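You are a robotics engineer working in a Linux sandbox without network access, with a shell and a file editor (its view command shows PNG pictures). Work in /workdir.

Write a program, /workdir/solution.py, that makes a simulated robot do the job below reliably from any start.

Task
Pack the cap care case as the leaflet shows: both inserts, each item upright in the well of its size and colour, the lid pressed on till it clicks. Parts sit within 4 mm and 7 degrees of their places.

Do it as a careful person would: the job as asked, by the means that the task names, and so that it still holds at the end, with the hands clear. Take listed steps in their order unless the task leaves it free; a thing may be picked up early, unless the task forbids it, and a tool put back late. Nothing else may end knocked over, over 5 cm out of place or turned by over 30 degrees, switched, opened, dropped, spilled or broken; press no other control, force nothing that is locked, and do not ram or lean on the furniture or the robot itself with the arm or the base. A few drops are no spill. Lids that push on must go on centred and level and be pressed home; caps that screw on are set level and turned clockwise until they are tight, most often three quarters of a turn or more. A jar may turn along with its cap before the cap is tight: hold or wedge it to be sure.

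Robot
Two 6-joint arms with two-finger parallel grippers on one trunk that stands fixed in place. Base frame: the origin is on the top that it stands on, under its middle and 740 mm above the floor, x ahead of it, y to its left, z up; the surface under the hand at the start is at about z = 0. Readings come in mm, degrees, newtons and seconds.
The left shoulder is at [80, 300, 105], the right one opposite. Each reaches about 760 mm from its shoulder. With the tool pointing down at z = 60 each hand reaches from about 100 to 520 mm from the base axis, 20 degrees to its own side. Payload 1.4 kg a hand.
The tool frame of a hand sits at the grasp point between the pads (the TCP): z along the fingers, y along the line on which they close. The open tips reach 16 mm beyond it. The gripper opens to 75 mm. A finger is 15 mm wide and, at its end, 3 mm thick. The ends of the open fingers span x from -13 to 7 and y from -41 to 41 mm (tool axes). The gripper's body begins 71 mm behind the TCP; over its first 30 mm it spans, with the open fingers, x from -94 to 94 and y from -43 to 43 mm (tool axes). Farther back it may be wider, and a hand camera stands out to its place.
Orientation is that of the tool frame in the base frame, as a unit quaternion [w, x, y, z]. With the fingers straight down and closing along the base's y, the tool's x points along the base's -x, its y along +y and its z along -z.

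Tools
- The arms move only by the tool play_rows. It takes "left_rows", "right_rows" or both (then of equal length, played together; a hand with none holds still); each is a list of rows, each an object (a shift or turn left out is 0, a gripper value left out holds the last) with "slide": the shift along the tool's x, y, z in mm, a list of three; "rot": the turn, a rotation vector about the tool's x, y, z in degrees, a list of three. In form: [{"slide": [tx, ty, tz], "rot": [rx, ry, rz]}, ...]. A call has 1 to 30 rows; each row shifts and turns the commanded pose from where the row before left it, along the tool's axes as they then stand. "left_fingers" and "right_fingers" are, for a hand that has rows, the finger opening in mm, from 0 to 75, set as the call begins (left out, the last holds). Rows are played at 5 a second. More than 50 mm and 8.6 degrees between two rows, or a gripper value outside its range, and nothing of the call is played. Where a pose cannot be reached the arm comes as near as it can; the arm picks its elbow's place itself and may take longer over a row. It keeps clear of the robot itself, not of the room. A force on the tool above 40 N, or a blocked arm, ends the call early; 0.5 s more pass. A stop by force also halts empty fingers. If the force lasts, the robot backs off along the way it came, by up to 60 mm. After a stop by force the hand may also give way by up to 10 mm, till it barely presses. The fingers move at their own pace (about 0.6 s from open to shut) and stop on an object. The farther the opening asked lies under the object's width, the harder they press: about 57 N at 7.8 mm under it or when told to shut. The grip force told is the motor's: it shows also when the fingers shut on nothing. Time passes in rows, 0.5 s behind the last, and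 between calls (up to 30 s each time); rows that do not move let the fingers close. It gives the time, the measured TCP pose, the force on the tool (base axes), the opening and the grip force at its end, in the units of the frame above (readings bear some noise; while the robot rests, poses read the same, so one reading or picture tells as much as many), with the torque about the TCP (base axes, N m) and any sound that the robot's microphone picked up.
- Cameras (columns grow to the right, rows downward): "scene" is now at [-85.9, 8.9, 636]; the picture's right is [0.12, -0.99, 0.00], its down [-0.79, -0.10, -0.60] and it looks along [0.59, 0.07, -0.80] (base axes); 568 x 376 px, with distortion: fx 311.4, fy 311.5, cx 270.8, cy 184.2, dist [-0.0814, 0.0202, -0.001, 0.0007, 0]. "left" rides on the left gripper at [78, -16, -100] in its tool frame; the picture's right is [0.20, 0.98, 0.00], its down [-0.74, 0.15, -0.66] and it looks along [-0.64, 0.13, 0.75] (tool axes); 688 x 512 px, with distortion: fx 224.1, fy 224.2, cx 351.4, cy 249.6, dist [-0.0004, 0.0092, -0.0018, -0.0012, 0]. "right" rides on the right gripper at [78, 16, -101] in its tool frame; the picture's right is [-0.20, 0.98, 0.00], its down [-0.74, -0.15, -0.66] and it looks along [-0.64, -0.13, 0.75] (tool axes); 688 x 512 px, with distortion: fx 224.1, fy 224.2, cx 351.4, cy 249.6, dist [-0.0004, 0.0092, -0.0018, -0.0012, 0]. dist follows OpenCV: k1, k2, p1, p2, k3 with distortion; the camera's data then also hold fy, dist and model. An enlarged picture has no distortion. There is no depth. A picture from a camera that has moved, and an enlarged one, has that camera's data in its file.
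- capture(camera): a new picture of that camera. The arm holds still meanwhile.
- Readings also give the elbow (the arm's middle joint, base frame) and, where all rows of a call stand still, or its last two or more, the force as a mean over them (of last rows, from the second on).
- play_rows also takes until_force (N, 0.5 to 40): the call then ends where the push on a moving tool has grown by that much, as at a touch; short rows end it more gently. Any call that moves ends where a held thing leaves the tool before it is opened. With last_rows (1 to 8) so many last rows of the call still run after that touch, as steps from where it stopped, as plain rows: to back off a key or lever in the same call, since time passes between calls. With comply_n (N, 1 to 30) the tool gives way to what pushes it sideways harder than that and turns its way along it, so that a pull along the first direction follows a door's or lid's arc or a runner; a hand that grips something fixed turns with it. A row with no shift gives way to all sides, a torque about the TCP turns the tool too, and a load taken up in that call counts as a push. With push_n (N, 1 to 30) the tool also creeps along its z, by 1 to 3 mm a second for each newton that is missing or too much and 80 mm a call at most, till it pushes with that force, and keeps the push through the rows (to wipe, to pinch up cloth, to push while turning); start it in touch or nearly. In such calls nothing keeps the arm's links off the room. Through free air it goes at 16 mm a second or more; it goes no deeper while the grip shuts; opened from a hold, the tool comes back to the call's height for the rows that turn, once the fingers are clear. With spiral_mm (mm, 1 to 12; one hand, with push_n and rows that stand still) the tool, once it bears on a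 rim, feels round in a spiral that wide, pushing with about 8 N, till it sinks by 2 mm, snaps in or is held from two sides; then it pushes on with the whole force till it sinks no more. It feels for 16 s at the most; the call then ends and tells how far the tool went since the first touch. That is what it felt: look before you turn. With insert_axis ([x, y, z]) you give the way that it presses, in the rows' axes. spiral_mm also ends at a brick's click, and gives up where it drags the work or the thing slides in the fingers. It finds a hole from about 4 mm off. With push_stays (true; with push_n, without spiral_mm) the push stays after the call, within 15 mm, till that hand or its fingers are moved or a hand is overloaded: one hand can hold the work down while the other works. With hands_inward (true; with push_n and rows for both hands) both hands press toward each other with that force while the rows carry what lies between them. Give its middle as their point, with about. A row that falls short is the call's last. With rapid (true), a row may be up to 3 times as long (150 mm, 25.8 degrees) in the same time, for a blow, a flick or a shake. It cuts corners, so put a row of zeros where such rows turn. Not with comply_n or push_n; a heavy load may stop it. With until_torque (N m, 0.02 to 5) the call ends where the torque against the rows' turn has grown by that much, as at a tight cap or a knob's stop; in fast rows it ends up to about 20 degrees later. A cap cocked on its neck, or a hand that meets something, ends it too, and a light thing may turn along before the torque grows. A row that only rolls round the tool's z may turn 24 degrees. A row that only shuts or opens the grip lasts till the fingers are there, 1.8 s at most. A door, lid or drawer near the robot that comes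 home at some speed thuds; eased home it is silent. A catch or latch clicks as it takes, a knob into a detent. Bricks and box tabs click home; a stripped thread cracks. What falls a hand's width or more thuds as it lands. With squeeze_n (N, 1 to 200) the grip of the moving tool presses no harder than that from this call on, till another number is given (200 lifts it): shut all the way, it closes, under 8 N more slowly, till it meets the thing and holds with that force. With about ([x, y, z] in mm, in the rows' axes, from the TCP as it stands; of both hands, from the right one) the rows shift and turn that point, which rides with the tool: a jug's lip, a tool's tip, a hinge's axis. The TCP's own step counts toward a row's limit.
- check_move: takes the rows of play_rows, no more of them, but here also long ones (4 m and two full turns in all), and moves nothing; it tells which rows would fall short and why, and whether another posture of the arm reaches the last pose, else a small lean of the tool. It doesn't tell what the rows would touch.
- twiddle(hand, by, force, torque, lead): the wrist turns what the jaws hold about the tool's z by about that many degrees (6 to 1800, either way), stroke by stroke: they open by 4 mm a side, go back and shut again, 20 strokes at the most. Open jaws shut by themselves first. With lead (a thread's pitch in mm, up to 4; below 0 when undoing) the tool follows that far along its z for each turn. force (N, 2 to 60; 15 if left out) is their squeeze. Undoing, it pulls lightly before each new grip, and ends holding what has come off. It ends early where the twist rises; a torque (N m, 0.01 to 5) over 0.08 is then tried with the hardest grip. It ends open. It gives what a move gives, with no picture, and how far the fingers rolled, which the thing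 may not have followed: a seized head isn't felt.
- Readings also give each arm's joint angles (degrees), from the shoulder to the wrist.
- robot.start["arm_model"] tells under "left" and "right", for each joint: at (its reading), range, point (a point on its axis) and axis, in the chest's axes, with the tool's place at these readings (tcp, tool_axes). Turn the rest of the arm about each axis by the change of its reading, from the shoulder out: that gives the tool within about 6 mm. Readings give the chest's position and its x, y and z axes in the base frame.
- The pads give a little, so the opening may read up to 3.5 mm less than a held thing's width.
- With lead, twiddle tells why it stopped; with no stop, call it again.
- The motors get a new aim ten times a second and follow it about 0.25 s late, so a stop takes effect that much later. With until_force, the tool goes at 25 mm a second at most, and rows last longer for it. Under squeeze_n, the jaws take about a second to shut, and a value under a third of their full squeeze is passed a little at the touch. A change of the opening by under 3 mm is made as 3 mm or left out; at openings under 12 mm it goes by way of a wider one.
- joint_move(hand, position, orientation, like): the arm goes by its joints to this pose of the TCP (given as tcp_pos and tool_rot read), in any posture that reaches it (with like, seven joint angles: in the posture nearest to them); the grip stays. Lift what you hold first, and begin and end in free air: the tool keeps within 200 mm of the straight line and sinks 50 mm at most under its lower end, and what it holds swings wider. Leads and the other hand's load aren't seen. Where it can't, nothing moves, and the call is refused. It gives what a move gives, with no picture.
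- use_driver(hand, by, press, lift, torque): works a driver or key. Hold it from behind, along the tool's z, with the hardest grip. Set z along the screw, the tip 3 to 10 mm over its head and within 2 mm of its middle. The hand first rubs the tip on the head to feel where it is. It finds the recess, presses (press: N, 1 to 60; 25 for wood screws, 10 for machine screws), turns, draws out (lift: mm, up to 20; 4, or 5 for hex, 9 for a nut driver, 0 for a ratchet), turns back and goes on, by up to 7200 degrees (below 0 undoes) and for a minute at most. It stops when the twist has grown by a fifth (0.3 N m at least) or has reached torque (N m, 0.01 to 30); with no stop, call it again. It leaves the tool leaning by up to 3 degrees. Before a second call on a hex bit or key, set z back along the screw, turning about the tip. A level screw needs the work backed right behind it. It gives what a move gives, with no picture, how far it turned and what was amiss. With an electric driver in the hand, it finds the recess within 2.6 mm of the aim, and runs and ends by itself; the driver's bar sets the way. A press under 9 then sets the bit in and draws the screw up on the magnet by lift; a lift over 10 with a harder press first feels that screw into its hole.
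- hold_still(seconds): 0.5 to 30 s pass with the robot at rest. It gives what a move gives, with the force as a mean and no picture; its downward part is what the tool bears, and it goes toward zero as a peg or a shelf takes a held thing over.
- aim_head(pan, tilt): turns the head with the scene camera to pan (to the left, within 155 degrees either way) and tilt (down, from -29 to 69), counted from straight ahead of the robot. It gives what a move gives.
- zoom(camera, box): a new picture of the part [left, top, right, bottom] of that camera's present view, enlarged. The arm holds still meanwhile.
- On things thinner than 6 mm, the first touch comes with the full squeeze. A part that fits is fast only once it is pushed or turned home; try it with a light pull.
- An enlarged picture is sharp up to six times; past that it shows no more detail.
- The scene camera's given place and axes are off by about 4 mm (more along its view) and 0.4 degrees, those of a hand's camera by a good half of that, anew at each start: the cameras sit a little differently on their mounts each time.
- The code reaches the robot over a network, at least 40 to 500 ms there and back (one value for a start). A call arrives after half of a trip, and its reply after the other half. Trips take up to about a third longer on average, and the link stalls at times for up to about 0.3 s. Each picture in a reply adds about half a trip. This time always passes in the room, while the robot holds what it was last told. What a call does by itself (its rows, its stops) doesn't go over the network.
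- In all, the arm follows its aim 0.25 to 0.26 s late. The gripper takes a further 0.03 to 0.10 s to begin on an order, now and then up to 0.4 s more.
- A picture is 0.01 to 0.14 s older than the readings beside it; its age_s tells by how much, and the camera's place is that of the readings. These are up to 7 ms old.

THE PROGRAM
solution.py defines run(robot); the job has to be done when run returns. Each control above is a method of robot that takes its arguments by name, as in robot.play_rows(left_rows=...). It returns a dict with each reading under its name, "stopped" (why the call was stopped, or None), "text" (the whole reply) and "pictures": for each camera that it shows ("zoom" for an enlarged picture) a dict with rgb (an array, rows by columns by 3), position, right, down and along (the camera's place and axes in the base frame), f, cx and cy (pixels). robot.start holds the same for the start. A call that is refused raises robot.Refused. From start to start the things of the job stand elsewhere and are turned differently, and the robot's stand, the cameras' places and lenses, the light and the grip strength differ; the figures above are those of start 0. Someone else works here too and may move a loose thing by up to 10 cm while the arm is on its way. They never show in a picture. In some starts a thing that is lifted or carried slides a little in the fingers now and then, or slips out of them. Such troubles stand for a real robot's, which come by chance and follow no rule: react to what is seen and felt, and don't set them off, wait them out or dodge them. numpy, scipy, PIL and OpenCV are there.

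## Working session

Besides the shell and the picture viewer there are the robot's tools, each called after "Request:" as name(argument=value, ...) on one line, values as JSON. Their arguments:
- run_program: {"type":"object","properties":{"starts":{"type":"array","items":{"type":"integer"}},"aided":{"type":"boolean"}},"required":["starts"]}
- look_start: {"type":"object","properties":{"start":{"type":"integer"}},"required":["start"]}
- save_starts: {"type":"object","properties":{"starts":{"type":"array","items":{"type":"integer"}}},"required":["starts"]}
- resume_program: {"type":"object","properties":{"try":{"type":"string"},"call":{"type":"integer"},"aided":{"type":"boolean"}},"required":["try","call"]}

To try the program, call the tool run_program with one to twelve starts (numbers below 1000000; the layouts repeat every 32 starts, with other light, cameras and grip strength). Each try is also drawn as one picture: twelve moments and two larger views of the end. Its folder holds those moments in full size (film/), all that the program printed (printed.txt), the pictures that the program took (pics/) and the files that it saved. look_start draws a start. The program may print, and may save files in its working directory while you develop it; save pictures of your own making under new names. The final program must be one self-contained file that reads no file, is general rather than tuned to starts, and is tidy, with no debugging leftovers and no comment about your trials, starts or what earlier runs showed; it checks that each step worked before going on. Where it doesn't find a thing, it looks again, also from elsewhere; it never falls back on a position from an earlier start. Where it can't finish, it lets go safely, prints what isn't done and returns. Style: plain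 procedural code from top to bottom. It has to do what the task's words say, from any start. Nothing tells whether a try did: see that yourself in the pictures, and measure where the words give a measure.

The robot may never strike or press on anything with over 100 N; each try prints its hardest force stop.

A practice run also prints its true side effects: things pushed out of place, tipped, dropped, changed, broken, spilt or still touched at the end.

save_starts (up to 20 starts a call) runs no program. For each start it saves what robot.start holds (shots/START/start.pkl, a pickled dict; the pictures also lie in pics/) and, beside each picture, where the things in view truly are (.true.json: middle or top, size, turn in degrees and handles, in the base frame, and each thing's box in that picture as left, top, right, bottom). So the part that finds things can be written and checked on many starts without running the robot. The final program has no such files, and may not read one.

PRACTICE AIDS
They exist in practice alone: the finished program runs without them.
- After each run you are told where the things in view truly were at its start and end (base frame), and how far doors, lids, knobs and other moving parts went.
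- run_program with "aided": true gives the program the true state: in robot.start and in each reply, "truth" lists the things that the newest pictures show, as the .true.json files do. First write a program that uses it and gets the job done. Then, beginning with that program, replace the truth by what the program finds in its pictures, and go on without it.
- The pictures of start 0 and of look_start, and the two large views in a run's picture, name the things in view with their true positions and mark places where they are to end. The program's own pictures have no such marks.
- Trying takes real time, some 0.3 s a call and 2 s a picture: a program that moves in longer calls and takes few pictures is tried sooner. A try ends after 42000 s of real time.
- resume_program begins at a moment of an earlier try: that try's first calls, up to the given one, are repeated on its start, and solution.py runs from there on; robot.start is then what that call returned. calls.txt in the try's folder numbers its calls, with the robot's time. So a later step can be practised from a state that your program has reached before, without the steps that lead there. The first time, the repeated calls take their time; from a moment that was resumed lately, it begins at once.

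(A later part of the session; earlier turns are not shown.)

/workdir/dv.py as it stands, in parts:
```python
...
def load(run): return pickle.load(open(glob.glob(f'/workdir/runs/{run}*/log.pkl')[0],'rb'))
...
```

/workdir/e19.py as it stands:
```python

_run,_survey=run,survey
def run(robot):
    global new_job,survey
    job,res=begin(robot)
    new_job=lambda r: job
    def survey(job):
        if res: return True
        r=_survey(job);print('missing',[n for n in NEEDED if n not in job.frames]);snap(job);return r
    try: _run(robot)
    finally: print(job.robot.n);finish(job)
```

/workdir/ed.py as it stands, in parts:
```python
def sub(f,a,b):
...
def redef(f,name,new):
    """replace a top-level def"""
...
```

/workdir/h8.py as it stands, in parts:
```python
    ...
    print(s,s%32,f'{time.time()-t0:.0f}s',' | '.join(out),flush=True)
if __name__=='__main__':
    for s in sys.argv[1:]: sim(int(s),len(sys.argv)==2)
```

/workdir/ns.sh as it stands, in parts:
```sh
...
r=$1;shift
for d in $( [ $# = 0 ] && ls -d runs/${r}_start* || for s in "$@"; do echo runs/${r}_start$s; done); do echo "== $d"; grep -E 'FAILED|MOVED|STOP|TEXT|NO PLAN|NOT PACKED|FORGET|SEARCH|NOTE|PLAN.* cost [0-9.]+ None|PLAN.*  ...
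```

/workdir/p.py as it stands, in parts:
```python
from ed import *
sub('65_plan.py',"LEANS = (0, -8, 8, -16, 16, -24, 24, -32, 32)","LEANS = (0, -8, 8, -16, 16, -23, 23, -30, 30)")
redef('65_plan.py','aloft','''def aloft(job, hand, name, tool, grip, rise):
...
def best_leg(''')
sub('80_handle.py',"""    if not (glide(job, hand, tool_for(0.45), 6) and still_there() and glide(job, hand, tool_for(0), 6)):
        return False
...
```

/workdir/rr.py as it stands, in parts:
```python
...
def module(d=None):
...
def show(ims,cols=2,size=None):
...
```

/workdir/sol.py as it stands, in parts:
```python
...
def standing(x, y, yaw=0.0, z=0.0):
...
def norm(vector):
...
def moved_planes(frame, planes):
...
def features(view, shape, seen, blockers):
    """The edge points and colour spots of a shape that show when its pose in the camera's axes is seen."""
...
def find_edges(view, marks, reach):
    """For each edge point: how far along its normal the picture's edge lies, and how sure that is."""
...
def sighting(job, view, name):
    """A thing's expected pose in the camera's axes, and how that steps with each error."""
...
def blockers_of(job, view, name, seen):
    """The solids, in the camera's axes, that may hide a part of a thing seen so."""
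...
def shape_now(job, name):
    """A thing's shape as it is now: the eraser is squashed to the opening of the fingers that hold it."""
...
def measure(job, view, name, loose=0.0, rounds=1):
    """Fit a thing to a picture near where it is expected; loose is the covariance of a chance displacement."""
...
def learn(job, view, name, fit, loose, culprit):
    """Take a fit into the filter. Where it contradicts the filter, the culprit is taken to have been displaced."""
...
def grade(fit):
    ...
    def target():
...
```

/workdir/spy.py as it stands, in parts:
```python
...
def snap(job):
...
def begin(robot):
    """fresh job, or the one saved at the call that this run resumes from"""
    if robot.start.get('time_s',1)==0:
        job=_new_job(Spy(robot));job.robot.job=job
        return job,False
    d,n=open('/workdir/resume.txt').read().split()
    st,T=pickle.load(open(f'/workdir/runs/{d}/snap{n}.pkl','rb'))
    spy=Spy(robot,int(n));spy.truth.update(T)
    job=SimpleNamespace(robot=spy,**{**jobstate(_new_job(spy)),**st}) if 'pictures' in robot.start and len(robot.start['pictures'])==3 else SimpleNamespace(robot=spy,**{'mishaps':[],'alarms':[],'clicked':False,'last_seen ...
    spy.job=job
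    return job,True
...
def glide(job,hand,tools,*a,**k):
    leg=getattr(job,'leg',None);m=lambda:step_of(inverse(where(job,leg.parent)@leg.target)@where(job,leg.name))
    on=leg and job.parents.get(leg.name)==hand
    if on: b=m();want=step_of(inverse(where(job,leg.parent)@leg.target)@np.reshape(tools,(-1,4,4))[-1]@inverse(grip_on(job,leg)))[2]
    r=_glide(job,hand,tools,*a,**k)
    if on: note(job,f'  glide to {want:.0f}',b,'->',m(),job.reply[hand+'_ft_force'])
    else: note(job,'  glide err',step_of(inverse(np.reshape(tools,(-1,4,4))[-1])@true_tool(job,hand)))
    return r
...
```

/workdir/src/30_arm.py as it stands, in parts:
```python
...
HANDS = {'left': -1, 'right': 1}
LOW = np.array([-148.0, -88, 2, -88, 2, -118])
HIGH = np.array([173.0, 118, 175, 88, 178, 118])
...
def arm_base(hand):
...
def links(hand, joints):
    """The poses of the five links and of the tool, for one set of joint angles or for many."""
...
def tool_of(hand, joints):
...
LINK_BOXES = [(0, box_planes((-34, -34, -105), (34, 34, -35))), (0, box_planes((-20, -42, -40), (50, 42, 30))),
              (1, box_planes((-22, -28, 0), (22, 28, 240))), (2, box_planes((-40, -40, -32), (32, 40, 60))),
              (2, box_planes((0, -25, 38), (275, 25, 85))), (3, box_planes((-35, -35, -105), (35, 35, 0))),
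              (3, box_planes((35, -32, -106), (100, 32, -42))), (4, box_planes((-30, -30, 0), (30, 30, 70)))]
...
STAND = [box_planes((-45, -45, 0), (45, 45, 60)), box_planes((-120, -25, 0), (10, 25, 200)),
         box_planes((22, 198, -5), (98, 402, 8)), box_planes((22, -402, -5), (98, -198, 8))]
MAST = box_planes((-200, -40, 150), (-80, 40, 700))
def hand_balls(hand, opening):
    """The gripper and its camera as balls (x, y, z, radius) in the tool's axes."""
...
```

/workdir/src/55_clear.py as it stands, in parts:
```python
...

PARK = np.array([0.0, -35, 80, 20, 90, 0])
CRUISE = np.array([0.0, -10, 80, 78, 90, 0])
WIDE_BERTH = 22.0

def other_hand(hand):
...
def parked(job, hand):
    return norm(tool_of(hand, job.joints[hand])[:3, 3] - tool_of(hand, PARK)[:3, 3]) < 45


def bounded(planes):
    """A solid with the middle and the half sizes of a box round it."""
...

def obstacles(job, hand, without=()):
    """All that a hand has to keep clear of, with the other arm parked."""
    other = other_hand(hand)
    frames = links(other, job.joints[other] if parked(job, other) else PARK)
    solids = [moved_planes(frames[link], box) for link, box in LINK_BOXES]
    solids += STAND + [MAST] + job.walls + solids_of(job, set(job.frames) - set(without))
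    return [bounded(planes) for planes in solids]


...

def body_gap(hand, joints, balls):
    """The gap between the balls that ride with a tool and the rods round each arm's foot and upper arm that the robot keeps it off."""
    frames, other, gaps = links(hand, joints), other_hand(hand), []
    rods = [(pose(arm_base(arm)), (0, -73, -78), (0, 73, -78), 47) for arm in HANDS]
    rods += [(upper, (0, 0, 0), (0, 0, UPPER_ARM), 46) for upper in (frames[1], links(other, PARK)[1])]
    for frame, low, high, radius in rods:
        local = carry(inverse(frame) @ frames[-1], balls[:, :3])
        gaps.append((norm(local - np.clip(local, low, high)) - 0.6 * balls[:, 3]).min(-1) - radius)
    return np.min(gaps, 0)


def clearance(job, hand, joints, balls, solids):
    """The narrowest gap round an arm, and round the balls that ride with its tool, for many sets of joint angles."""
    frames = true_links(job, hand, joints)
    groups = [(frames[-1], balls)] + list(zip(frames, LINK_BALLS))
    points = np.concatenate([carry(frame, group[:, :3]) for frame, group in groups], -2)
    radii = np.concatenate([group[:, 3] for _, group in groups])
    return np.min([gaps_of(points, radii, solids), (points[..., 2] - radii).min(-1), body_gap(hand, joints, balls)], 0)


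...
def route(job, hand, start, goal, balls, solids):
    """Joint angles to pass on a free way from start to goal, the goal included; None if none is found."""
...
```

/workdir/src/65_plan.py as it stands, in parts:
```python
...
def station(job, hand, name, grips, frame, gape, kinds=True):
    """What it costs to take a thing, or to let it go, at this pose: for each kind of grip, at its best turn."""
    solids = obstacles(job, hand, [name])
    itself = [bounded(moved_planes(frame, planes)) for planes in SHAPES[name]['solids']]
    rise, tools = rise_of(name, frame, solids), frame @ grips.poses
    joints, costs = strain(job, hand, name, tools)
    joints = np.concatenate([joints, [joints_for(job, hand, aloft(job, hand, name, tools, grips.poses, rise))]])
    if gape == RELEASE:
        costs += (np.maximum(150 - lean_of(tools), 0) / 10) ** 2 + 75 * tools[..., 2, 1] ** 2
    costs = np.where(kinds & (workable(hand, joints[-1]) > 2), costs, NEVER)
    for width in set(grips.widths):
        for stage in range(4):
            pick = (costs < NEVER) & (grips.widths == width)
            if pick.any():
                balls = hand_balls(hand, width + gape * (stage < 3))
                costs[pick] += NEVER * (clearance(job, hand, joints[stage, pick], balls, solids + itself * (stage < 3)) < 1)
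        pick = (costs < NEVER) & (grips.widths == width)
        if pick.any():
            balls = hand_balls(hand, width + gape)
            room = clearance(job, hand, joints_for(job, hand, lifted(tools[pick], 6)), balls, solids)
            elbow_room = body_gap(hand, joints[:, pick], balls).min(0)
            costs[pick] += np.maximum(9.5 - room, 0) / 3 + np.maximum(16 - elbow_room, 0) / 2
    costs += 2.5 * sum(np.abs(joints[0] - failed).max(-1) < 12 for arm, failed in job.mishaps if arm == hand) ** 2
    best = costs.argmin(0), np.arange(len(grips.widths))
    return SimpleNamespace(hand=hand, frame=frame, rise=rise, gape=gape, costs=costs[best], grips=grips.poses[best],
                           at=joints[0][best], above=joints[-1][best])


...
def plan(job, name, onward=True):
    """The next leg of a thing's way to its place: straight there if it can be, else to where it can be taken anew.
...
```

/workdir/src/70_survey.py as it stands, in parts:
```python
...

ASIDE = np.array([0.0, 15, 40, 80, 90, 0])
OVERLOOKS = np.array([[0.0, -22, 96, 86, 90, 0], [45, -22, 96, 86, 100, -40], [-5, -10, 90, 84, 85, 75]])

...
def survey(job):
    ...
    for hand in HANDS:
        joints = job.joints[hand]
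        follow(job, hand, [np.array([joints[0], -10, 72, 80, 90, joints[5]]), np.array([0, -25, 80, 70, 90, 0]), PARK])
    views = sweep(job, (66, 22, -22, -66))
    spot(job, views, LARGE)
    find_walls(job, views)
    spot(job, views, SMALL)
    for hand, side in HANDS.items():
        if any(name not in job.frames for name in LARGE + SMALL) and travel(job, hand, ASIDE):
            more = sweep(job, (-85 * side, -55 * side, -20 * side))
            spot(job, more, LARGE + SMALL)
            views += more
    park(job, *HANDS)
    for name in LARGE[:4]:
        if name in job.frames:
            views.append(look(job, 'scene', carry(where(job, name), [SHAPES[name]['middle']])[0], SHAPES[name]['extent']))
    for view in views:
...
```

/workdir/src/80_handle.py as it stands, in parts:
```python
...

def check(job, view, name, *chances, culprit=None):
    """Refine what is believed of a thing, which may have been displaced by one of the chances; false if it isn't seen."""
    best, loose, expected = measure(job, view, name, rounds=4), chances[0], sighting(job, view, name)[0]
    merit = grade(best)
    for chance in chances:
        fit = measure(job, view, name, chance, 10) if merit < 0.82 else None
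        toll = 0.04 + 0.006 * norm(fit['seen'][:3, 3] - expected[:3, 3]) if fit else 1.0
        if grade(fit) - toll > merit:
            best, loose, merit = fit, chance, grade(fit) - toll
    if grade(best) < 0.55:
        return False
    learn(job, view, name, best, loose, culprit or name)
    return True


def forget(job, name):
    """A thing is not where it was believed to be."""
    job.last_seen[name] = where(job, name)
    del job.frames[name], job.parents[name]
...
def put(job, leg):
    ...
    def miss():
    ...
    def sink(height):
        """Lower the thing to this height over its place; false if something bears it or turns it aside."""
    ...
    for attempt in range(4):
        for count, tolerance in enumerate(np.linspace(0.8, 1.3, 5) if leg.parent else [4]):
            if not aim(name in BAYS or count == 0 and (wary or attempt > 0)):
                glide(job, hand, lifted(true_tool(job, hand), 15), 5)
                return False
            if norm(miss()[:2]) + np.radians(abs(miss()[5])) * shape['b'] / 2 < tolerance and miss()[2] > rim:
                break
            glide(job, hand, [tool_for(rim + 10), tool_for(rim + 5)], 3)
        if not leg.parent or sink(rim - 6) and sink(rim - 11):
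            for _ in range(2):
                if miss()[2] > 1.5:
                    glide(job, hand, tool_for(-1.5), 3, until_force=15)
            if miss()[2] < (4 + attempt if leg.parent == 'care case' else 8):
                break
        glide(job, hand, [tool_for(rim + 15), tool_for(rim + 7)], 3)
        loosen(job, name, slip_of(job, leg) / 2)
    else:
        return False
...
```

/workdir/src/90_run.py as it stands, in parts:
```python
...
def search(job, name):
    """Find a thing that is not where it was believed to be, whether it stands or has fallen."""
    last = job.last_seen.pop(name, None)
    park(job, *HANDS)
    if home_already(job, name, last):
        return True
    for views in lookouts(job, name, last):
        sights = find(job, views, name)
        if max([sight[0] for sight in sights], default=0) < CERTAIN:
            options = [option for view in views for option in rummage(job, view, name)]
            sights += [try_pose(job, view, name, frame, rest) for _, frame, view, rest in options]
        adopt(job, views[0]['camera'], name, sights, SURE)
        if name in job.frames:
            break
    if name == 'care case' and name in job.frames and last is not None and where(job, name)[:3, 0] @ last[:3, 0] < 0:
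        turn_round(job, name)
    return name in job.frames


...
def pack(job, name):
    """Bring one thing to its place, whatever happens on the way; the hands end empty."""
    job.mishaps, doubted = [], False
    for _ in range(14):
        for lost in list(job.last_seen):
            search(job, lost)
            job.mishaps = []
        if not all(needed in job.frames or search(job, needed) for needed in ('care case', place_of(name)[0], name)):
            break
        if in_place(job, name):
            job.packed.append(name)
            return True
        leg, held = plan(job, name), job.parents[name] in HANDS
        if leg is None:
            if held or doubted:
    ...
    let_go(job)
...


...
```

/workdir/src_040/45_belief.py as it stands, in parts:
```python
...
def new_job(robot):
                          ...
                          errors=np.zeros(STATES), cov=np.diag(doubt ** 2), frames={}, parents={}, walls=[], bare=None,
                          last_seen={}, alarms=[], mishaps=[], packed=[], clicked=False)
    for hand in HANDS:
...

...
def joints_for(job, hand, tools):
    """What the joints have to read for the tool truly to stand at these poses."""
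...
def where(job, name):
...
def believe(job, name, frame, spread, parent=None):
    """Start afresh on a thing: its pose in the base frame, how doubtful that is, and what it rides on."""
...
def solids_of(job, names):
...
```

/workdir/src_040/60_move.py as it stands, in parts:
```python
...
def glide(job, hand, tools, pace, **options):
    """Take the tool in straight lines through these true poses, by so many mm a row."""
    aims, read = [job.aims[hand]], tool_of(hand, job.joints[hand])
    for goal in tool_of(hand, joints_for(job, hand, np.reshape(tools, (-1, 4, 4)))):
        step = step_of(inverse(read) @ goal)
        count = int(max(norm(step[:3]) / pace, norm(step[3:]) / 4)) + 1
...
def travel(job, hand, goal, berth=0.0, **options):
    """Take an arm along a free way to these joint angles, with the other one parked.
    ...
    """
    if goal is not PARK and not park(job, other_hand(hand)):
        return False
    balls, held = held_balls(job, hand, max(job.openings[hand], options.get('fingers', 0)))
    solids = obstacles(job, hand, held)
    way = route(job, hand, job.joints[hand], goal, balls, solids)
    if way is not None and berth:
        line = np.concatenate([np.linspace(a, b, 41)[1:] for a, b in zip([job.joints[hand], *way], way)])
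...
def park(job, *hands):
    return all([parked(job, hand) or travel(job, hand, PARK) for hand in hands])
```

```bash
cd /workdir; grep -v "doubt" runs/041_start115/notes.txt | sed -E 's/ +/ /g; s/\.0([],) ])/\1/g' | cut -c1-150 | sed -n 2,60p
```

```text
[51] PLAN green insert right tilt 16 lean 0 w 32 cost 3 care case [74.5 -0. 6. ] 1s ([487, -455, 21], -91, 0) [ 486.4 -454.2 0.1]
[55] check right green insert 0.90/0.9 [ 0. 0. -0. -0. -0. -0.] cam 4.9
[57] check right green insert 0.89/0.9 [-0. -0. 0. -0. -0. 0.] cam 0.4
[58] glide err [-2.3 0.8 -0.9 0.2 -0. -0. ]
[59] check right green insert 0.89/0.9 [ 0. 0. 0. -0. -0. 0.] cam 0.3
[60] glide err [-0.5 0.8 1.5 0.2 -0.3 -0.1]
[62] glide err [ 1.7 -1.4 4.3 0.6 0.2 -0.1]
[63] check right green insert 0.89/0.8 [-0.7 0.9 0.5 -0.2 -0.1 -0. ] cam 0.2
[63] take 31.6 ([486, -453, 39], -91, 1) [-0.1 -0.3 4.2 0.3 -0.1 -0.1]
[66] check right green insert 0.72/0.8 0.88/0.8 0.88/0.8 [-0.4 -0.2 -4.7 -0.3 -1. -0. ] cam 0.0
[66] CHECK FAILED right care case - - [0. 0. 0. 0. 0. 0.] cam 0.0
[68] check scene green insert 0.92/0.6 [-2.1 -0.2 -1.4 0.4 0.3 -0. ] cam 0.0
[68] check scene care case 0.69/0.6 0.69/0.6 [-0.1 0. -0. -0. -0. 0. ] cam 0.1
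[70] check right green insert 0.87/0.8 [ 0. 0. -0. -0. -0. -0.] cam 0.0
[70] CHECK FAILED right care case 0.00/0.1 0.00/0.1 [0. 0. 0. 0. 0. 0.] cam 0.0
[72] check scene green insert 0.92/0.6 [-0.9 -0.1 -0.6 0.2 0.2 0. ] cam 0.0
[72] check scene care case 0.57/0.6 0.56/0.6 [-0.1 -0. -0. -0. -0. 0. ] cam 0.1
[73] glide to 31 [ 0.2 -0.3 41.8 0.7 0.5 -0.3] -> [ 1.1 -0.4 30.4 0. -0.2 0.3] [1, 1.1, -1]
[74] check right green insert 0.87/0.8 [ 0. 0. -0. -0. -0. 0.] cam 0.0
[74] CHECK FAILED right care case 0.00/0.1 0.00/0.1 [0. 0. 0. 0. 0. 0.] cam 0.0
[76] check scene green insert 0.93/0.6 [ 0.2 0.1 -0.3 0.1 0.1 0.1] cam 0.0
[76] check scene care case 0.66/0.5 0.70/0.4 [-0.1 -0.1 -0. 0. -0. -0. ] cam 0.1
[77] glide to 31 [ 1.7 -1.1 30.1 0.3 0.1 0.5] -> [-0.1 2.1 30.2 -0.1 -0.1 0. ] [0.7, 2.1, -1.3]
[78] check right green insert 0.87/0.8 [ 0. 0. -0. -0. -0. 0.] cam 0.0
[78] CHECK FAILED right care case 0.00/0.1 0.00/0.1 [0. 0. 0. 0. 0. 0.] cam 0.0
[80] check scene green insert 0.91/0.6 [ 0.8 0.1 -0.2 0.1 0.1 0.1] cam 0.0
[80] check scene care case 0.57/0.5 0.58/0.6 [-0.1 -0. -0. -0. -0. 0. ] cam 0.0
[81] glide to 31 [ 0.9 1.6 29.8 0.1 0.1 0.2] -> [-0.2 1.6 32.3 -0.1 -0.1 -0. ] [0.6, 1.1, -0.4]
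[82] check right green insert 0.88/0.8 [ 0. 0. -0. -0. -0. 0.] cam 0.0
[82] CHECK FAILED right care case 0.00/0.1 0.00/0.1 [0. 0. 0. 0. 0. 0.] cam 0.0
[84] check scene green insert 0.93/0.6 [ 0.1 0.1 -0. 0.1 0. 0. ] cam 0.0
[84] check scene care case 0.59/0.6 0.57/0.6 [-0. -0. 0. -0. -0. 0.] cam 0.0
[85] glide to 47 [ 0.2 1. 31.9 0. 0.1 0.1] -> [-0.3 0.1 47.4 -0.4 -0. -0.1] [-0.3, -0.8, -2.5]
[85] PUT FAILED ([175, 84, 73], 157, 1) [174.8 82.1 53.5]
[85] PLAN green insert right held tilt 15 lean -0 w 32 cost 3.2 care case [74.5 -0. 6. ] 0s ([175, 84, 73], 157, 1) [174.8 82.1 53.5]
[87] check right green insert 0.87/0.8 [ 0. 0. -0. -0. -0. 0.] cam 0.0
[87] CHECK FAILED right care case 0.00/0.1 0.00/0.1 [0. 0. 0. 0. 0. 0.] cam 0.0
[89] check scene green insert 0.93/0.6 [-0.2 -0.3 -0.1 0. 0.1 0. ] cam 0.0
[89] check scene care case 0.60/0.6 0.74/0.5 [-7.7 -0. 0. -0. -0. 0. ] cam 0.0
[90] glide to 31 [ 8.1 -0.2 44.4 0.1 0.1 0.1] -> [-0.3 0.6 31.4 0.1 0.1 -0.3] [0.2, 0, -1.2]
[91] check right green insert 0.87/0.8 [ 0. 0. -0. -0. -0. -0.] cam 0.0
[91] CHECK FAILED right care case 0.00/0.1 0.00/0.1 [0. 0. 0. 0. 0. 0.] cam 0.0
[93] check scene green insert 0.93/0.6 [ 0.6 0. -0.1 0.1 0.1 0.1] cam 0.0
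[93] CHECK FAILED scene care case 0.52/0.6 0.52/0.6 [0. 0. 0. 0. 0. 0.] cam 0.0
[93] FORGET care case ([243, 54, 16], 157, 0)
```

```bash
cd /workdir && ls runs/041_start115/weak*; cat > wk.py <<'E'
"""wk.py files: weak fits with overlay"""
from rr import *
S=SimpleNamespace(**module())
def loadweak(f):
    st,view,name,a,t=pickle.load(open(f,'rb'));job=SimpleNamespace(robot=None,**st)
    view['tones']={};view['smooth']=cv2.GaussianBlur(view['image'],(0,0),0.7);view.pop('robot',None)
    return job,view,name,a,t
def overlay(job,view,name,seen,k=1.3):
    im=cv2.resize(np.uint8(np.clip(view['image']*1.2,0,255)),None,fx=k,fy=k,interpolation=cv2.INTER_CUBIC)
    m=S.features(view,S.shape_now(job,name),seen,S.blockers_of(job,view,name,seen))
    if len(m['points']):
        sh,sure=S.find_edges(view,m,2.0);met=sure*np.exp(-.5*(sh/(0.7+0.15*view['f']/seen[2,3]))**2)
        for p,g in zip(m['places'],met): cv2.circle(im,tuple(np.int32(((p+.5)*k-.5)*16)),20,(0,255,0) if g>.5 else (255,0,0),-1,cv2.LINE_AA,4)
    return im
if __name__=='__main__':
    ims=[]
    for f in sys.argv[1:]:
        job,view,name,a,t=loadweak(f);fit=S.measure(job,view,name,rounds=4)
        im=overlay(job,view,name,fit['seen'] if fit else S.sighting(job,view,name)[0])
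        cv2.putText(im,f"{f[5:]} {S.grade(fit):.2f}",(5,20),0,.6,(255,255,0),2);ims.append(im)
    show(ims,2,1600 if len(ims)>1 else None)
E
OMP_NUM_THREADS=1 python wk.py runs/041_start115/weak93_care.pkl runs/041_start115/weak84_care.pkl runs/041_start115/weak91_care.pkl runs/041_start103/weak83_care.pkl
```

```text
runs/041_start115/weak66_care.pkl
runs/041_start115/weak70_care.pkl
runs/041_start115/weak72_care.pkl
runs/041_start115/weak74_care.pkl
runs/041_start115/weak78_care.pkl
runs/041_start115/weak80_care.pkl
runs/041_start115/weak82_care.pkl
runs/041_start115/weak84_care.pkl
runs/041_start115/weak87_care.pkl
runs/041_start115/weak91_care.pkl
runs/041_start115/weak93_care.pkl
```

View /workdir/pics/m.png

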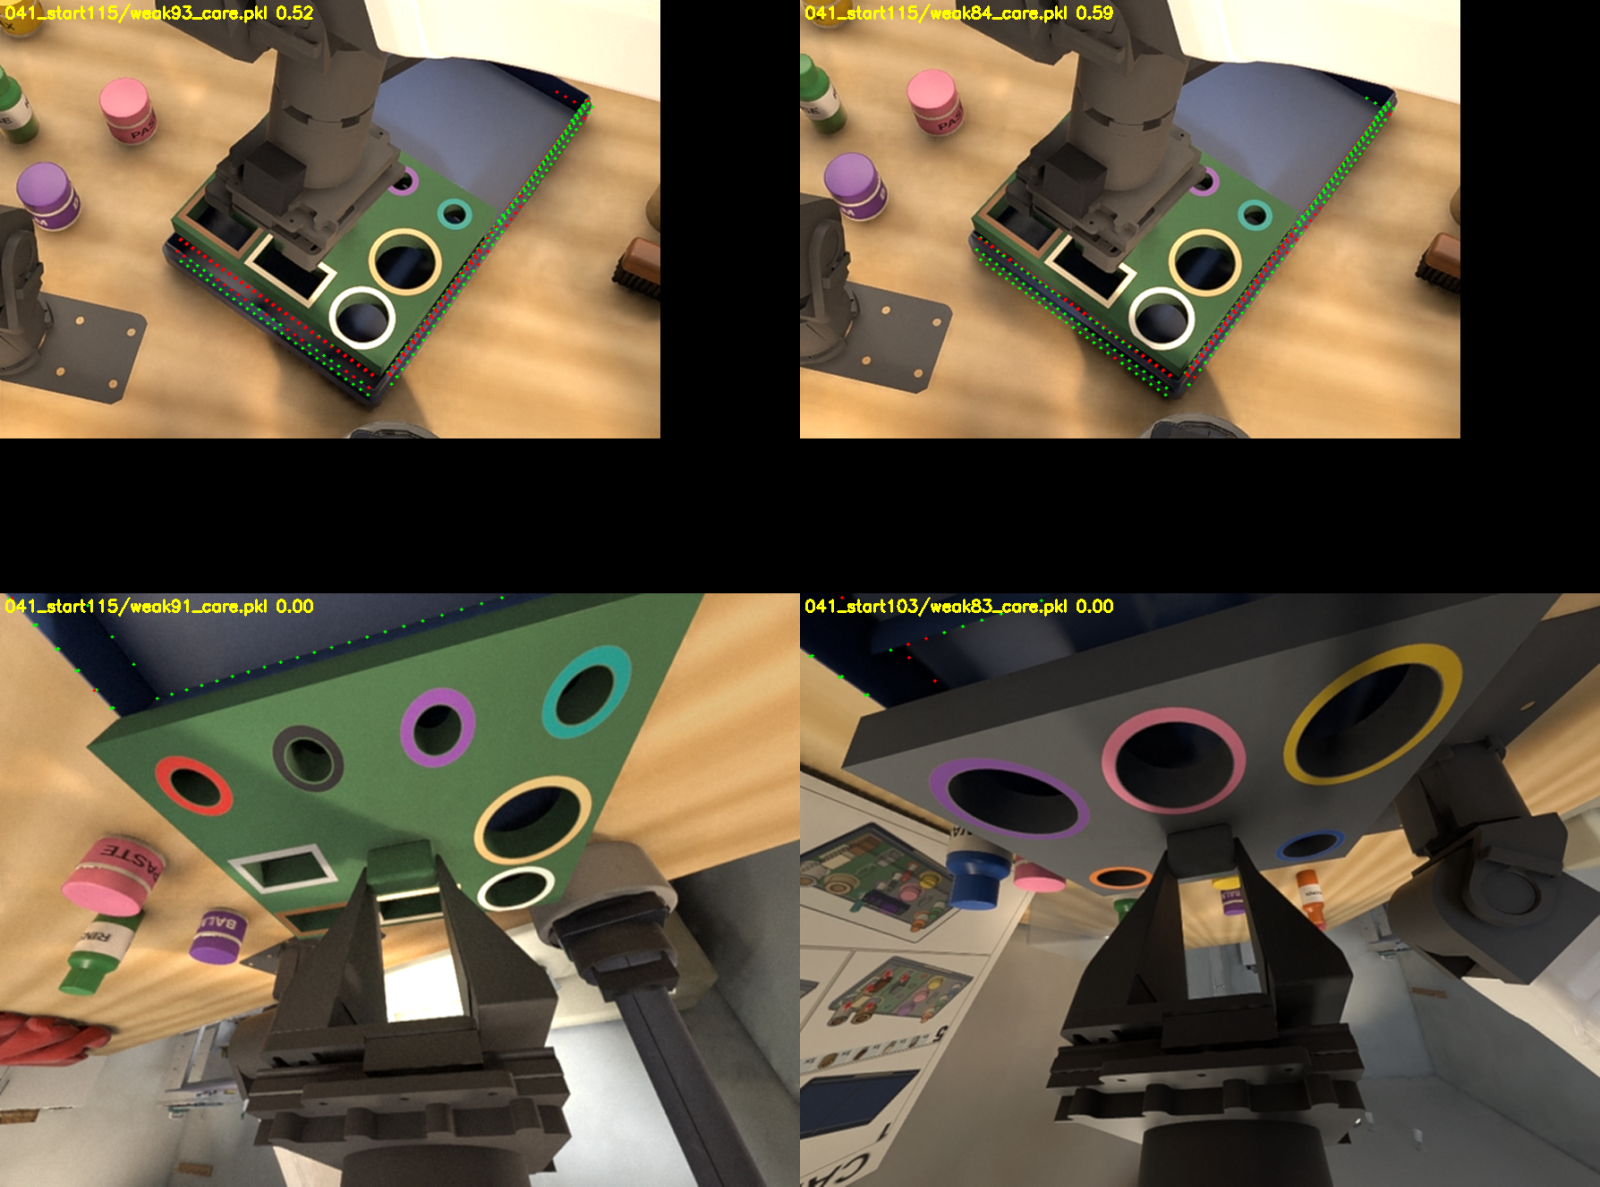

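```bash
cd /workdir && awk '/PLAN sweatband/{p=1} p' runs/041_start103/notes.txt | sed -E 's/ +/ /g; s/\.0([],) ])/\1/g; s/left hand out of reach, approached as far as the arm can//' | cut -c1-130 | head -44; python lg.py 041_start103 320 332 | cut -c1-150
```

```text
[319] PLAN sweatband tape left tilt 50 lean 0 w 40 cost 9 None [ 50. 620. 0.] 9s ([-9, -231, 21], 159, 0) [ -9.9 -230.1 0. ]
[322] doubt 2.6
[324] check left sweatband tape 0.88/1 [ 0.1 -0.1 -0.1 -0. -0. -0. ] cam 4.3
[325] glide err [-1.1 -0.9 -1.1 0.2 -0.3 -0.1]
[326] glide err [-5.9 0.2 -0.2 0.3 -1. -0.2]
[327] check left sweatband tape 0.84/1 [ 0. -0. -0. 0. 0. -0.] cam 1.6
[328] TEXT : row 3 (row 3: the arm would meet the robot's body; short by 5 mm and 0 degrees)
[328] glide err [-20.1 -1. -10.2 0.4 -2.2 -0.5]
[329] TEXT : row 1 (row 1: the arm would meet the robot's body; short by 6 mm and 1 degrees)
[329] glide err [-20.2 -1. -10.4 0.3 -2.1 -0.6]
[330] TEXT : row 1 (row 1: the arm would meet the robot's body; short by 6 mm and 1 degrees)
[330] glide err [-20.2 -1. -10.5 0.3 -2.1 -0.6]
[332] glide err [18. 3.6 8.6 -0.7 2.7 1. ]
[332] TAKE FAILED 48.6 ([-9, -231, 21], 159, 0) [-33.2 2.8 -26.8 -0.4 0.6 0.5]
[332] PLAN sweatband tape left tilt 50 lean 0 w 40 cost 11.8 None [ 50. 620. 0.] 6s ([-9, -231, 21], 159, 0) [ -9.8 -230.2 -0.1]
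[335] doubt 1.8
[337] check left sweatband tape 0.83/1 [ 0. 0. -0. -0. -0. 0.] cam 0.4
[338] glide err [ 0. -0.9 -1. 0.1 0.1 0.1]
[339] glide err [-4.2 -0.1 -3.3 0.2 -0.5 0. ]
[340] check left sweatband tape 0.83/1 [-0. 0. -0. -0. -0. 0.] cam 1.2
[341] glide err [-12.5 -2.5 -4.5 0.5 -2.3 -0.1]
[342] TEXT : row 1 (row 1: the arm would meet the robot's body; short by 4 mm and 1 degrees)
[342] glide err [-12. -3. -4.3 0.5 -2.3 -0.1]
[343] TEXT : row 1 (row 1: the arm would meet the robot's body; short by 4 mm and 1 degrees)
[343] glide err [-12. -3. -4.4 0.5 -2.3 -0.1]
[345] glide err [18.4 1.7 7.2 -0.5 2.6 0.1]
[345] TAKE FAILED 48.6 ([-9, -231, 21], 159, 0) [-24.5 -1.6 -22.2 0.1 0.3 0. ]
[345] PLAN sweatband tape left tilt 50 lean 0 w 40 cost 13.8 None [ 50. 620. 0.] 11s ([-9, -231, 21], 159, 0) [ -9.8 -230.2 -0.1]
[348] doubt 1.7
[350] check left sweatband tape 0.87/1 [-0. -0. -0. -0. -0. -0.] cam 1.8
[351] glide err [ 1.1 -1.4 0.3 0.1 0.1 0. ]
[352] glide err [ 1.1 -0.4 0.4 -0.2 0.1 -0.2]
[353] glide err [-5.8 -1.5 -3. 0.1 -0.9 -0.1]
[354] check left sweatband tape 0.82/1 [-0. -0. -0. 0. 0. -0.] cam 0.7
[355] TEXT : row 5 (row 5: the arm would meet the robot's body; short by 4 mm and 0 degrees)
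[355] glide err [-6.8 -2.7 -3.7 0.2 -0.7 -0.2]
[356] TEXT : row 1 (row 1: the arm would meet the robot's body; short by 5 mm and 0 degrees)
[356] glide err [-6.8 -2.7 -3.7 0.2 -0.7 -0.2]
[357] TEXT : row 1 (row 1: the arm would meet the robot's body; short by 4 mm and 0 degrees)
[357] glide err [-6.7 -2.7 -3.7 0.2 -0.7 -0.2]
[359] glide err [11.4 2.8 7.3 -0.3 1.9 0.4]
[359] TAKE FAILED 48.6 ([-9, -231, 21], 159, 0) [-26. 0.3 -22. -0.1 1.1 0.2]
[359] NO PLAN sweatband tape ([-9, -231, 21], 159, 0) [ -9.8 -230.2 -0.1]
[359] FORGET sweatband tape ([-9, -231, 21], 159, 0)
320 l 20 {'left_fingers': 49.0} [ 95.  17.   0.  90.  24. 107.  35.] [  37. -206.  157.] [ 1. -1. -1.] 541  []
323 l 10 {'left_fingers': 49.0} [103.  28.   0.  85.  17. 113.  19.] [ -14. -240.  111.] [ 0.  2. -1.] 546  []
325 l 2 {} [103.  28.   0.  86.  16. 112.  19.] [ -10. -242.  109.] [-0.  0.  0.] 548  []
326 l 4 {} [102.  30.   0.  89.  11. 112.  18.] [  -9. -245.   91.] [-0. -0.  2.] 550  []
328 l 5 {} [103.  30.   0.  90.  10. 113.  18.] [ -10. -247.   90.] [0. 4. 3.] 551  ["left hand out of reach, approached as far as the arm can: row 3 
329 l 4 {} [103.  30.   0.  90.  10. 113.  18.] [ -10. -246.   90.] [-1.  0.  3.] 552  ["left hand out of reach, approached as far as the arm can: row
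330 l 4 {} [103.  30.   0.  90.  10. 113.  18.] [ -10. -246.   90.] [-1.  0.  4.] 553  ["left hand out of reach, approached as far as the arm can: row
331 l 1 {'left_fingers': 49.0} [103.  30.   0.  90.  10. 113.  18.] [ -10. -246.   90.] [-1.  0.  4.] 554  []
332 l 6 {} [102.  29.   0.  84.  19. 112.  18.] [  -6. -241.  110.] [-0. -1. -1.] 556  []
```

```bash
cd /workdir && cat > e_tmp.py <<'E'
from ed import *
sub('55_clear.py',"""PARK = np.array([0.0, -35, 80, 20, 90, 0])
""","""PARK = np.array([0.0, -35, 80, 20, 90, 0])
ASIDE = np.array([0.0, 15, 40, 80, 90, 0])
""")
sub('70_survey.py',"ASIDE = np.array([0.0, 15, 40, 80, 90, 0])\n","")
sub('55_clear.py',"tool_of(hand, PARK)[:3, 3]) < 45","tool_of(hand, job.park)[:3, 3]) < 45")
redef('55_clear.py','obstacles','''
def obstacles(job, hand, without=(), now=False):
    """All that a hand has to keep clear of, with the other arm parked or as it stands now."""
    other = other_hand(hand)
    frames = links(other, job.joints[other] if now else job.park)
    solids = [moved_planes(frames[link], box) for link, box in LINK_BOXES]
    solids += STAND + [MAST] + job.walls + solids_of(job, set(job.frames) - set(without))
    return [bounded(planes) for planes in solids]
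''')
sub('55_clear.py',"def body_gap(hand, joints, balls):","def body_gap(job, hand, joints, balls):")
sub('55_clear.py',"links(other, PARK)[1])]","links(other, job.park)[1])]")
sub('55_clear.py',"body_gap(hand, joints, balls)], 0)","body_gap(job, hand, joints, balls)], 0)")
sub('65_plan.py',"body_gap(hand, joints[:, pick], balls)","body_gap(job, hand, joints[:, pick], balls)")
sub('60_move.py',"if goal is not PARK and not park(job, other_hand(hand)):","if goal is not job.park and not park(job, other_hand(hand)):")
sub('60_move.py',"""    solids = obstacles(job, hand, held)
    way = route(job, hand, job.joints[hand], goal, balls, solids)
""","""    solids, goal = obstacles(job, hand, held, now=True), np.clip(goal, LOW, HIGH)
    way = route(job, hand, job.joints[hand], goal, balls, solids)
""")
sub('60_move.py',"travel(job, hand, PARK) for","travel(job, hand, job.park) for")
sub('60_move.py',"""    for goal in tool_of(hand, joints_for(job, hand, np.reshape(tools, (-1, 4, 4)))):
""","""    for goal in tool_of(hand, np.clip(joints_for(job, hand, np.reshape(tools, (-1, 4, 4))), LOW, HIGH)):
""")
sub('60_move.py','''through these true poses, by so many mm a row."""''','''through these true poses, or as near as it reaches, by so many mm a row."""''')
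sub('30_arm.py',"LOW = np.array([-148.0, -88, 2, -88, 2, -118])","LOW = np.array([-148.0, -88, 17, -88, 2, -118])")
sub('45_belief.py',"last_seen={}, alarms=[], mishaps=[], packed=[], clicked=False)","last_seen={}, alarms=[], mishaps=[], packed=[], clicked=False, park=PARK)")
sub('70_survey.py',"travel(job, hand, ASIDE)","travel(job, hand, ASIDE.copy())") if 0 else None
sub('90_run.py',"""        leg, held = plan(job, name), job.parents[name] in HANDS
""","""        held = job.parents[name] in HANDS
        if not held:
            job.park = ASIDE if where(job, name)[0, 3] < arm_base('left')[0] - 20 else PARK
        leg = plan(job, name)
""")
E
python e_tmp.py && ./build.sh spy.py e19.py && grep -n snap runs/041_start103/notes.txt | tail -6 | tr '\n' ' '; cat > t.py <<'E'
from rr import *
S=SimpleNamespace(**module())
for d,n in (('041_start103',319),('041_start103',473),('039_start71',407)):
  fs=sorted(glob.glob(f'runs/{d}/snap*.pkl'),key=lambda f:abs(int(re.findall(r'snap(\d+)',f)[0])-n))
  st,T=pickle.load(open(fs[0],'rb'))
  for park in (S.PARK,S.ASIDE):
    job=SimpleNamespace(robot=None,**st);name='sweatband tape';job.park=park;job.mishaps=[]
    if name not in job.frames: S.believe(job,name,S.standing(-9.8,-230.2),np.eye(6))
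    leg=S.plan(job,name)
    print(fs[0],leg and (leg.hand,round(leg.cost,1),leg.start,leg.parent,leg.gape,leg.target[:3,3],S.body_gap(job,'left',leg.start,S.hand_balls('left',40+leg.gape))))
E
OMP_NUM_THREADS=1 python t.py
```

```text
271:[295] snap 296:[319] snap 360:[377] snap 396:[409] snap 431:[438] snap 468:[471] snap runs/041_start103/snap319.pkl ('left', np.float64(9.0), array([103. ,  30.6,  91.5,   8.5, 112.7,  18.9]), None, 9.0, array([ 50., 620.,   0.]), np.float64(4.618597853894656))
runs/041_start103/snap319.pkl ('left', np.float64(6.5), array([101.4,  47.6,  52.5,  52.5, 111.4,  36.6]), 'green insert', 9.0, array([ 0.3, 61.1,  0. ]), np.float64(6.403837056067758))
runs/041_start103/snap471.pkl ('left', np.float64(11.7), array([102.8,  31.4,  91. ,   8.3, 112.7,  18.7]), None, 9.0, array([ 50., 580.,   0.]), np.float64(1.392222256786951))
runs/041_start103/snap471.pkl ('left', np.float64(9.1), array([ 93. ,  42.1,  66. ,  38.8,  67.1, -35.6]), 'green insert', 9.0, array([ 0.3, 61.1,  0. ]), np.float64(9.176938830445422))
runs/039_start71/snap407.pkl ('left', np.float64(9.6), array([100.1,  28.6,  96.6,   2.5,  99.5,   6.8]), None, 9.0, array([ 50., 620.,   0.]), np.float64(3.829165805977226))
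runs/039_start71/snap407.pkl ('left', np.float64(7.5), array([101.7,  47.3,  54.1,  51.6, 111.7,  37.1]), 'green insert', 9.0, array([ 0.3, 61.1,  0. ]), np.float64(5.007749980676316))
```

```bash
cd /workdir && cat > e_tmp.py <<'E'
from ed import *
redef('80_handle.py','check','''
def check(job, view, name, *chances, culprit=None):
    """Refine what is believed of a thing, which may have been displaced by one of the chances; false if it isn't seen.

    The case gets the benefit of the doubt, as the edges of its dark rim fade in shadow.
    """
    best, loose, expected = measure(job, view, name, rounds=4), chances[0], sighting(job, view, name)[0]
    merit, benefit = grade(best), 0.12 * (name == 'care case')
    for chance in chances:
        fit = measure(job, view, name, chance, 10) if merit + benefit < 0.82 else None
        toll = 0.04 + benefit + 0.006 * norm(fit['seen'][:3, 3] - expected[:3, 3]) if fit else 1.0
        if grade(fit) - toll > merit:
            best, loose, merit = fit, chance, grade(fit) - toll
    if grade(best) + benefit / 2 < 0.55:
        return False
    learn(job, view, name, best, loose, culprit or name)
    return True
''')
sub('80_handle.py',"""        if not leg.parent or sink(rim - 6) and sink(rim - 11):
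""","""        if norm(miss()[:2]) > (4 if leg.parent else 10):
            return False
        if not leg.parent or sink(rim - 6) and sink(rim - 11):
""")
sub('90_run.py',"""    last = job.last_seen.pop(name, None)
    park(job, *HANDS)
""","""    last, job.park = job.last_seen.pop(name, None), PARK
    park(job, *HANDS)
""")
E
python e_tmp.py; python - <<'E'
s=open('/workdir/spy.py').read()
s=s.replace("on=leg and job.parents.get(leg.name)==hand\n","on=leg and job.parents.get(leg.name)==hand and (leg.parent is None or leg.parent in job.frames)\n")
s=s.replace("{'mishaps':[],'alarms':[],","{'park':PARK,'mishaps':[],'alarms':[],")
open('/workdir/spy.py','w').write(s)
E
./build.sh spy.py e19.py; cat > t.py <<'E'
from wk import *
rng=np.random.default_rng(0)
for f in ['runs/041_start115/weak84_care.pkl','runs/041_start115/weak72_care.pkl']:
  for d in (0,2,4,7,15,30,60):
    out=[]
    for i in range(6):
        job,view,name,a,t=loadweak(f);an=i*np.pi/3+.1*(i%2)
        job.frames[name]=job.frames[name]@S.standing(d*np.cos(an),d*np.sin(an));b=S.where(job,name)
        g=S.grade(S.measure(job,view,name,rounds=4));r=S.check(job,view,name,*a)
        j0=loadweak(f)[0]
        out.append(f"{g:.2f}:{S.norm(S.where(job,name)[:3,3]-S.where(j0,name)[:3,3]):.1f}" if r else f'{g:.2f}:lost')
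    print(d,out)
E
OMP_NUM_THREADS=1 python t.py
```

```text
0 ['0.59:0.0', '0.59:0.0', '0.59:0.0', '0.59:0.0', '0.59:0.0', '0.59:0.0']
2 ['0.42:lost', '0.53:2.5', '0.58:0.7', '0.57:0.7', '0.50:4.5', '0.47:4.5']
4 ['0.58:4.0', '0.46:lost', '0.43:4.5', '0.70:4.0', '0.49:4.5', '0.38:4.5']
7 ['0.37:4.6', '0.46:lost', '0.60:7.0', '0.76:7.7', '0.60:7.1', '0.46:lost']
15 ['0.33:4.6', '0.26:4.5', '0.35:7.7', '0.54:13.8', '0.21:8.2', '0.18:lost']
30 ['0.26:lost', '0.12:lost', '0.15:lost', '0.06:lost', '0.10:15.2', '0.08:lost']
60 ['0.13:lost', '0.05:lost', '0.03:lost', '0.05:lost', '0.03:lost', '0.05:lost']
0 ['0.57:0.1', '0.57:0.1', '0.57:0.1', '0.57:0.1', '0.57:0.1', '0.57:0.1']
2 ['0.45:lost', '0.55:2.6', '0.54:2.0', '0.54:8.0', '0.52:0.6', '0.51:0.2']
4 ['0.56:4.0', '0.49:lost', '0.45:8.0', '0.53:4.9', '0.46:lost', '0.34:4.0']
7 ['0.46:lost', '0.46:lost', '0.43:7.8', '0.74:8.0', '0.41:8.0', '0.43:lost']
15 ['0.33:4.5', '0.26:4.1', '0.32:8.2', '0.56:14.2', '0.24:10.4', '0.21:4.2']
30 ['0.26:lost', '0.13:lost', '0.14:lost', '0.09:lost', '0.12:lost', '0.10:lost']
60 ['0.15:lost', '0.04:lost', '0.03:lost', '0.05:lost', '0.03:lost', '0.05:lost']
```

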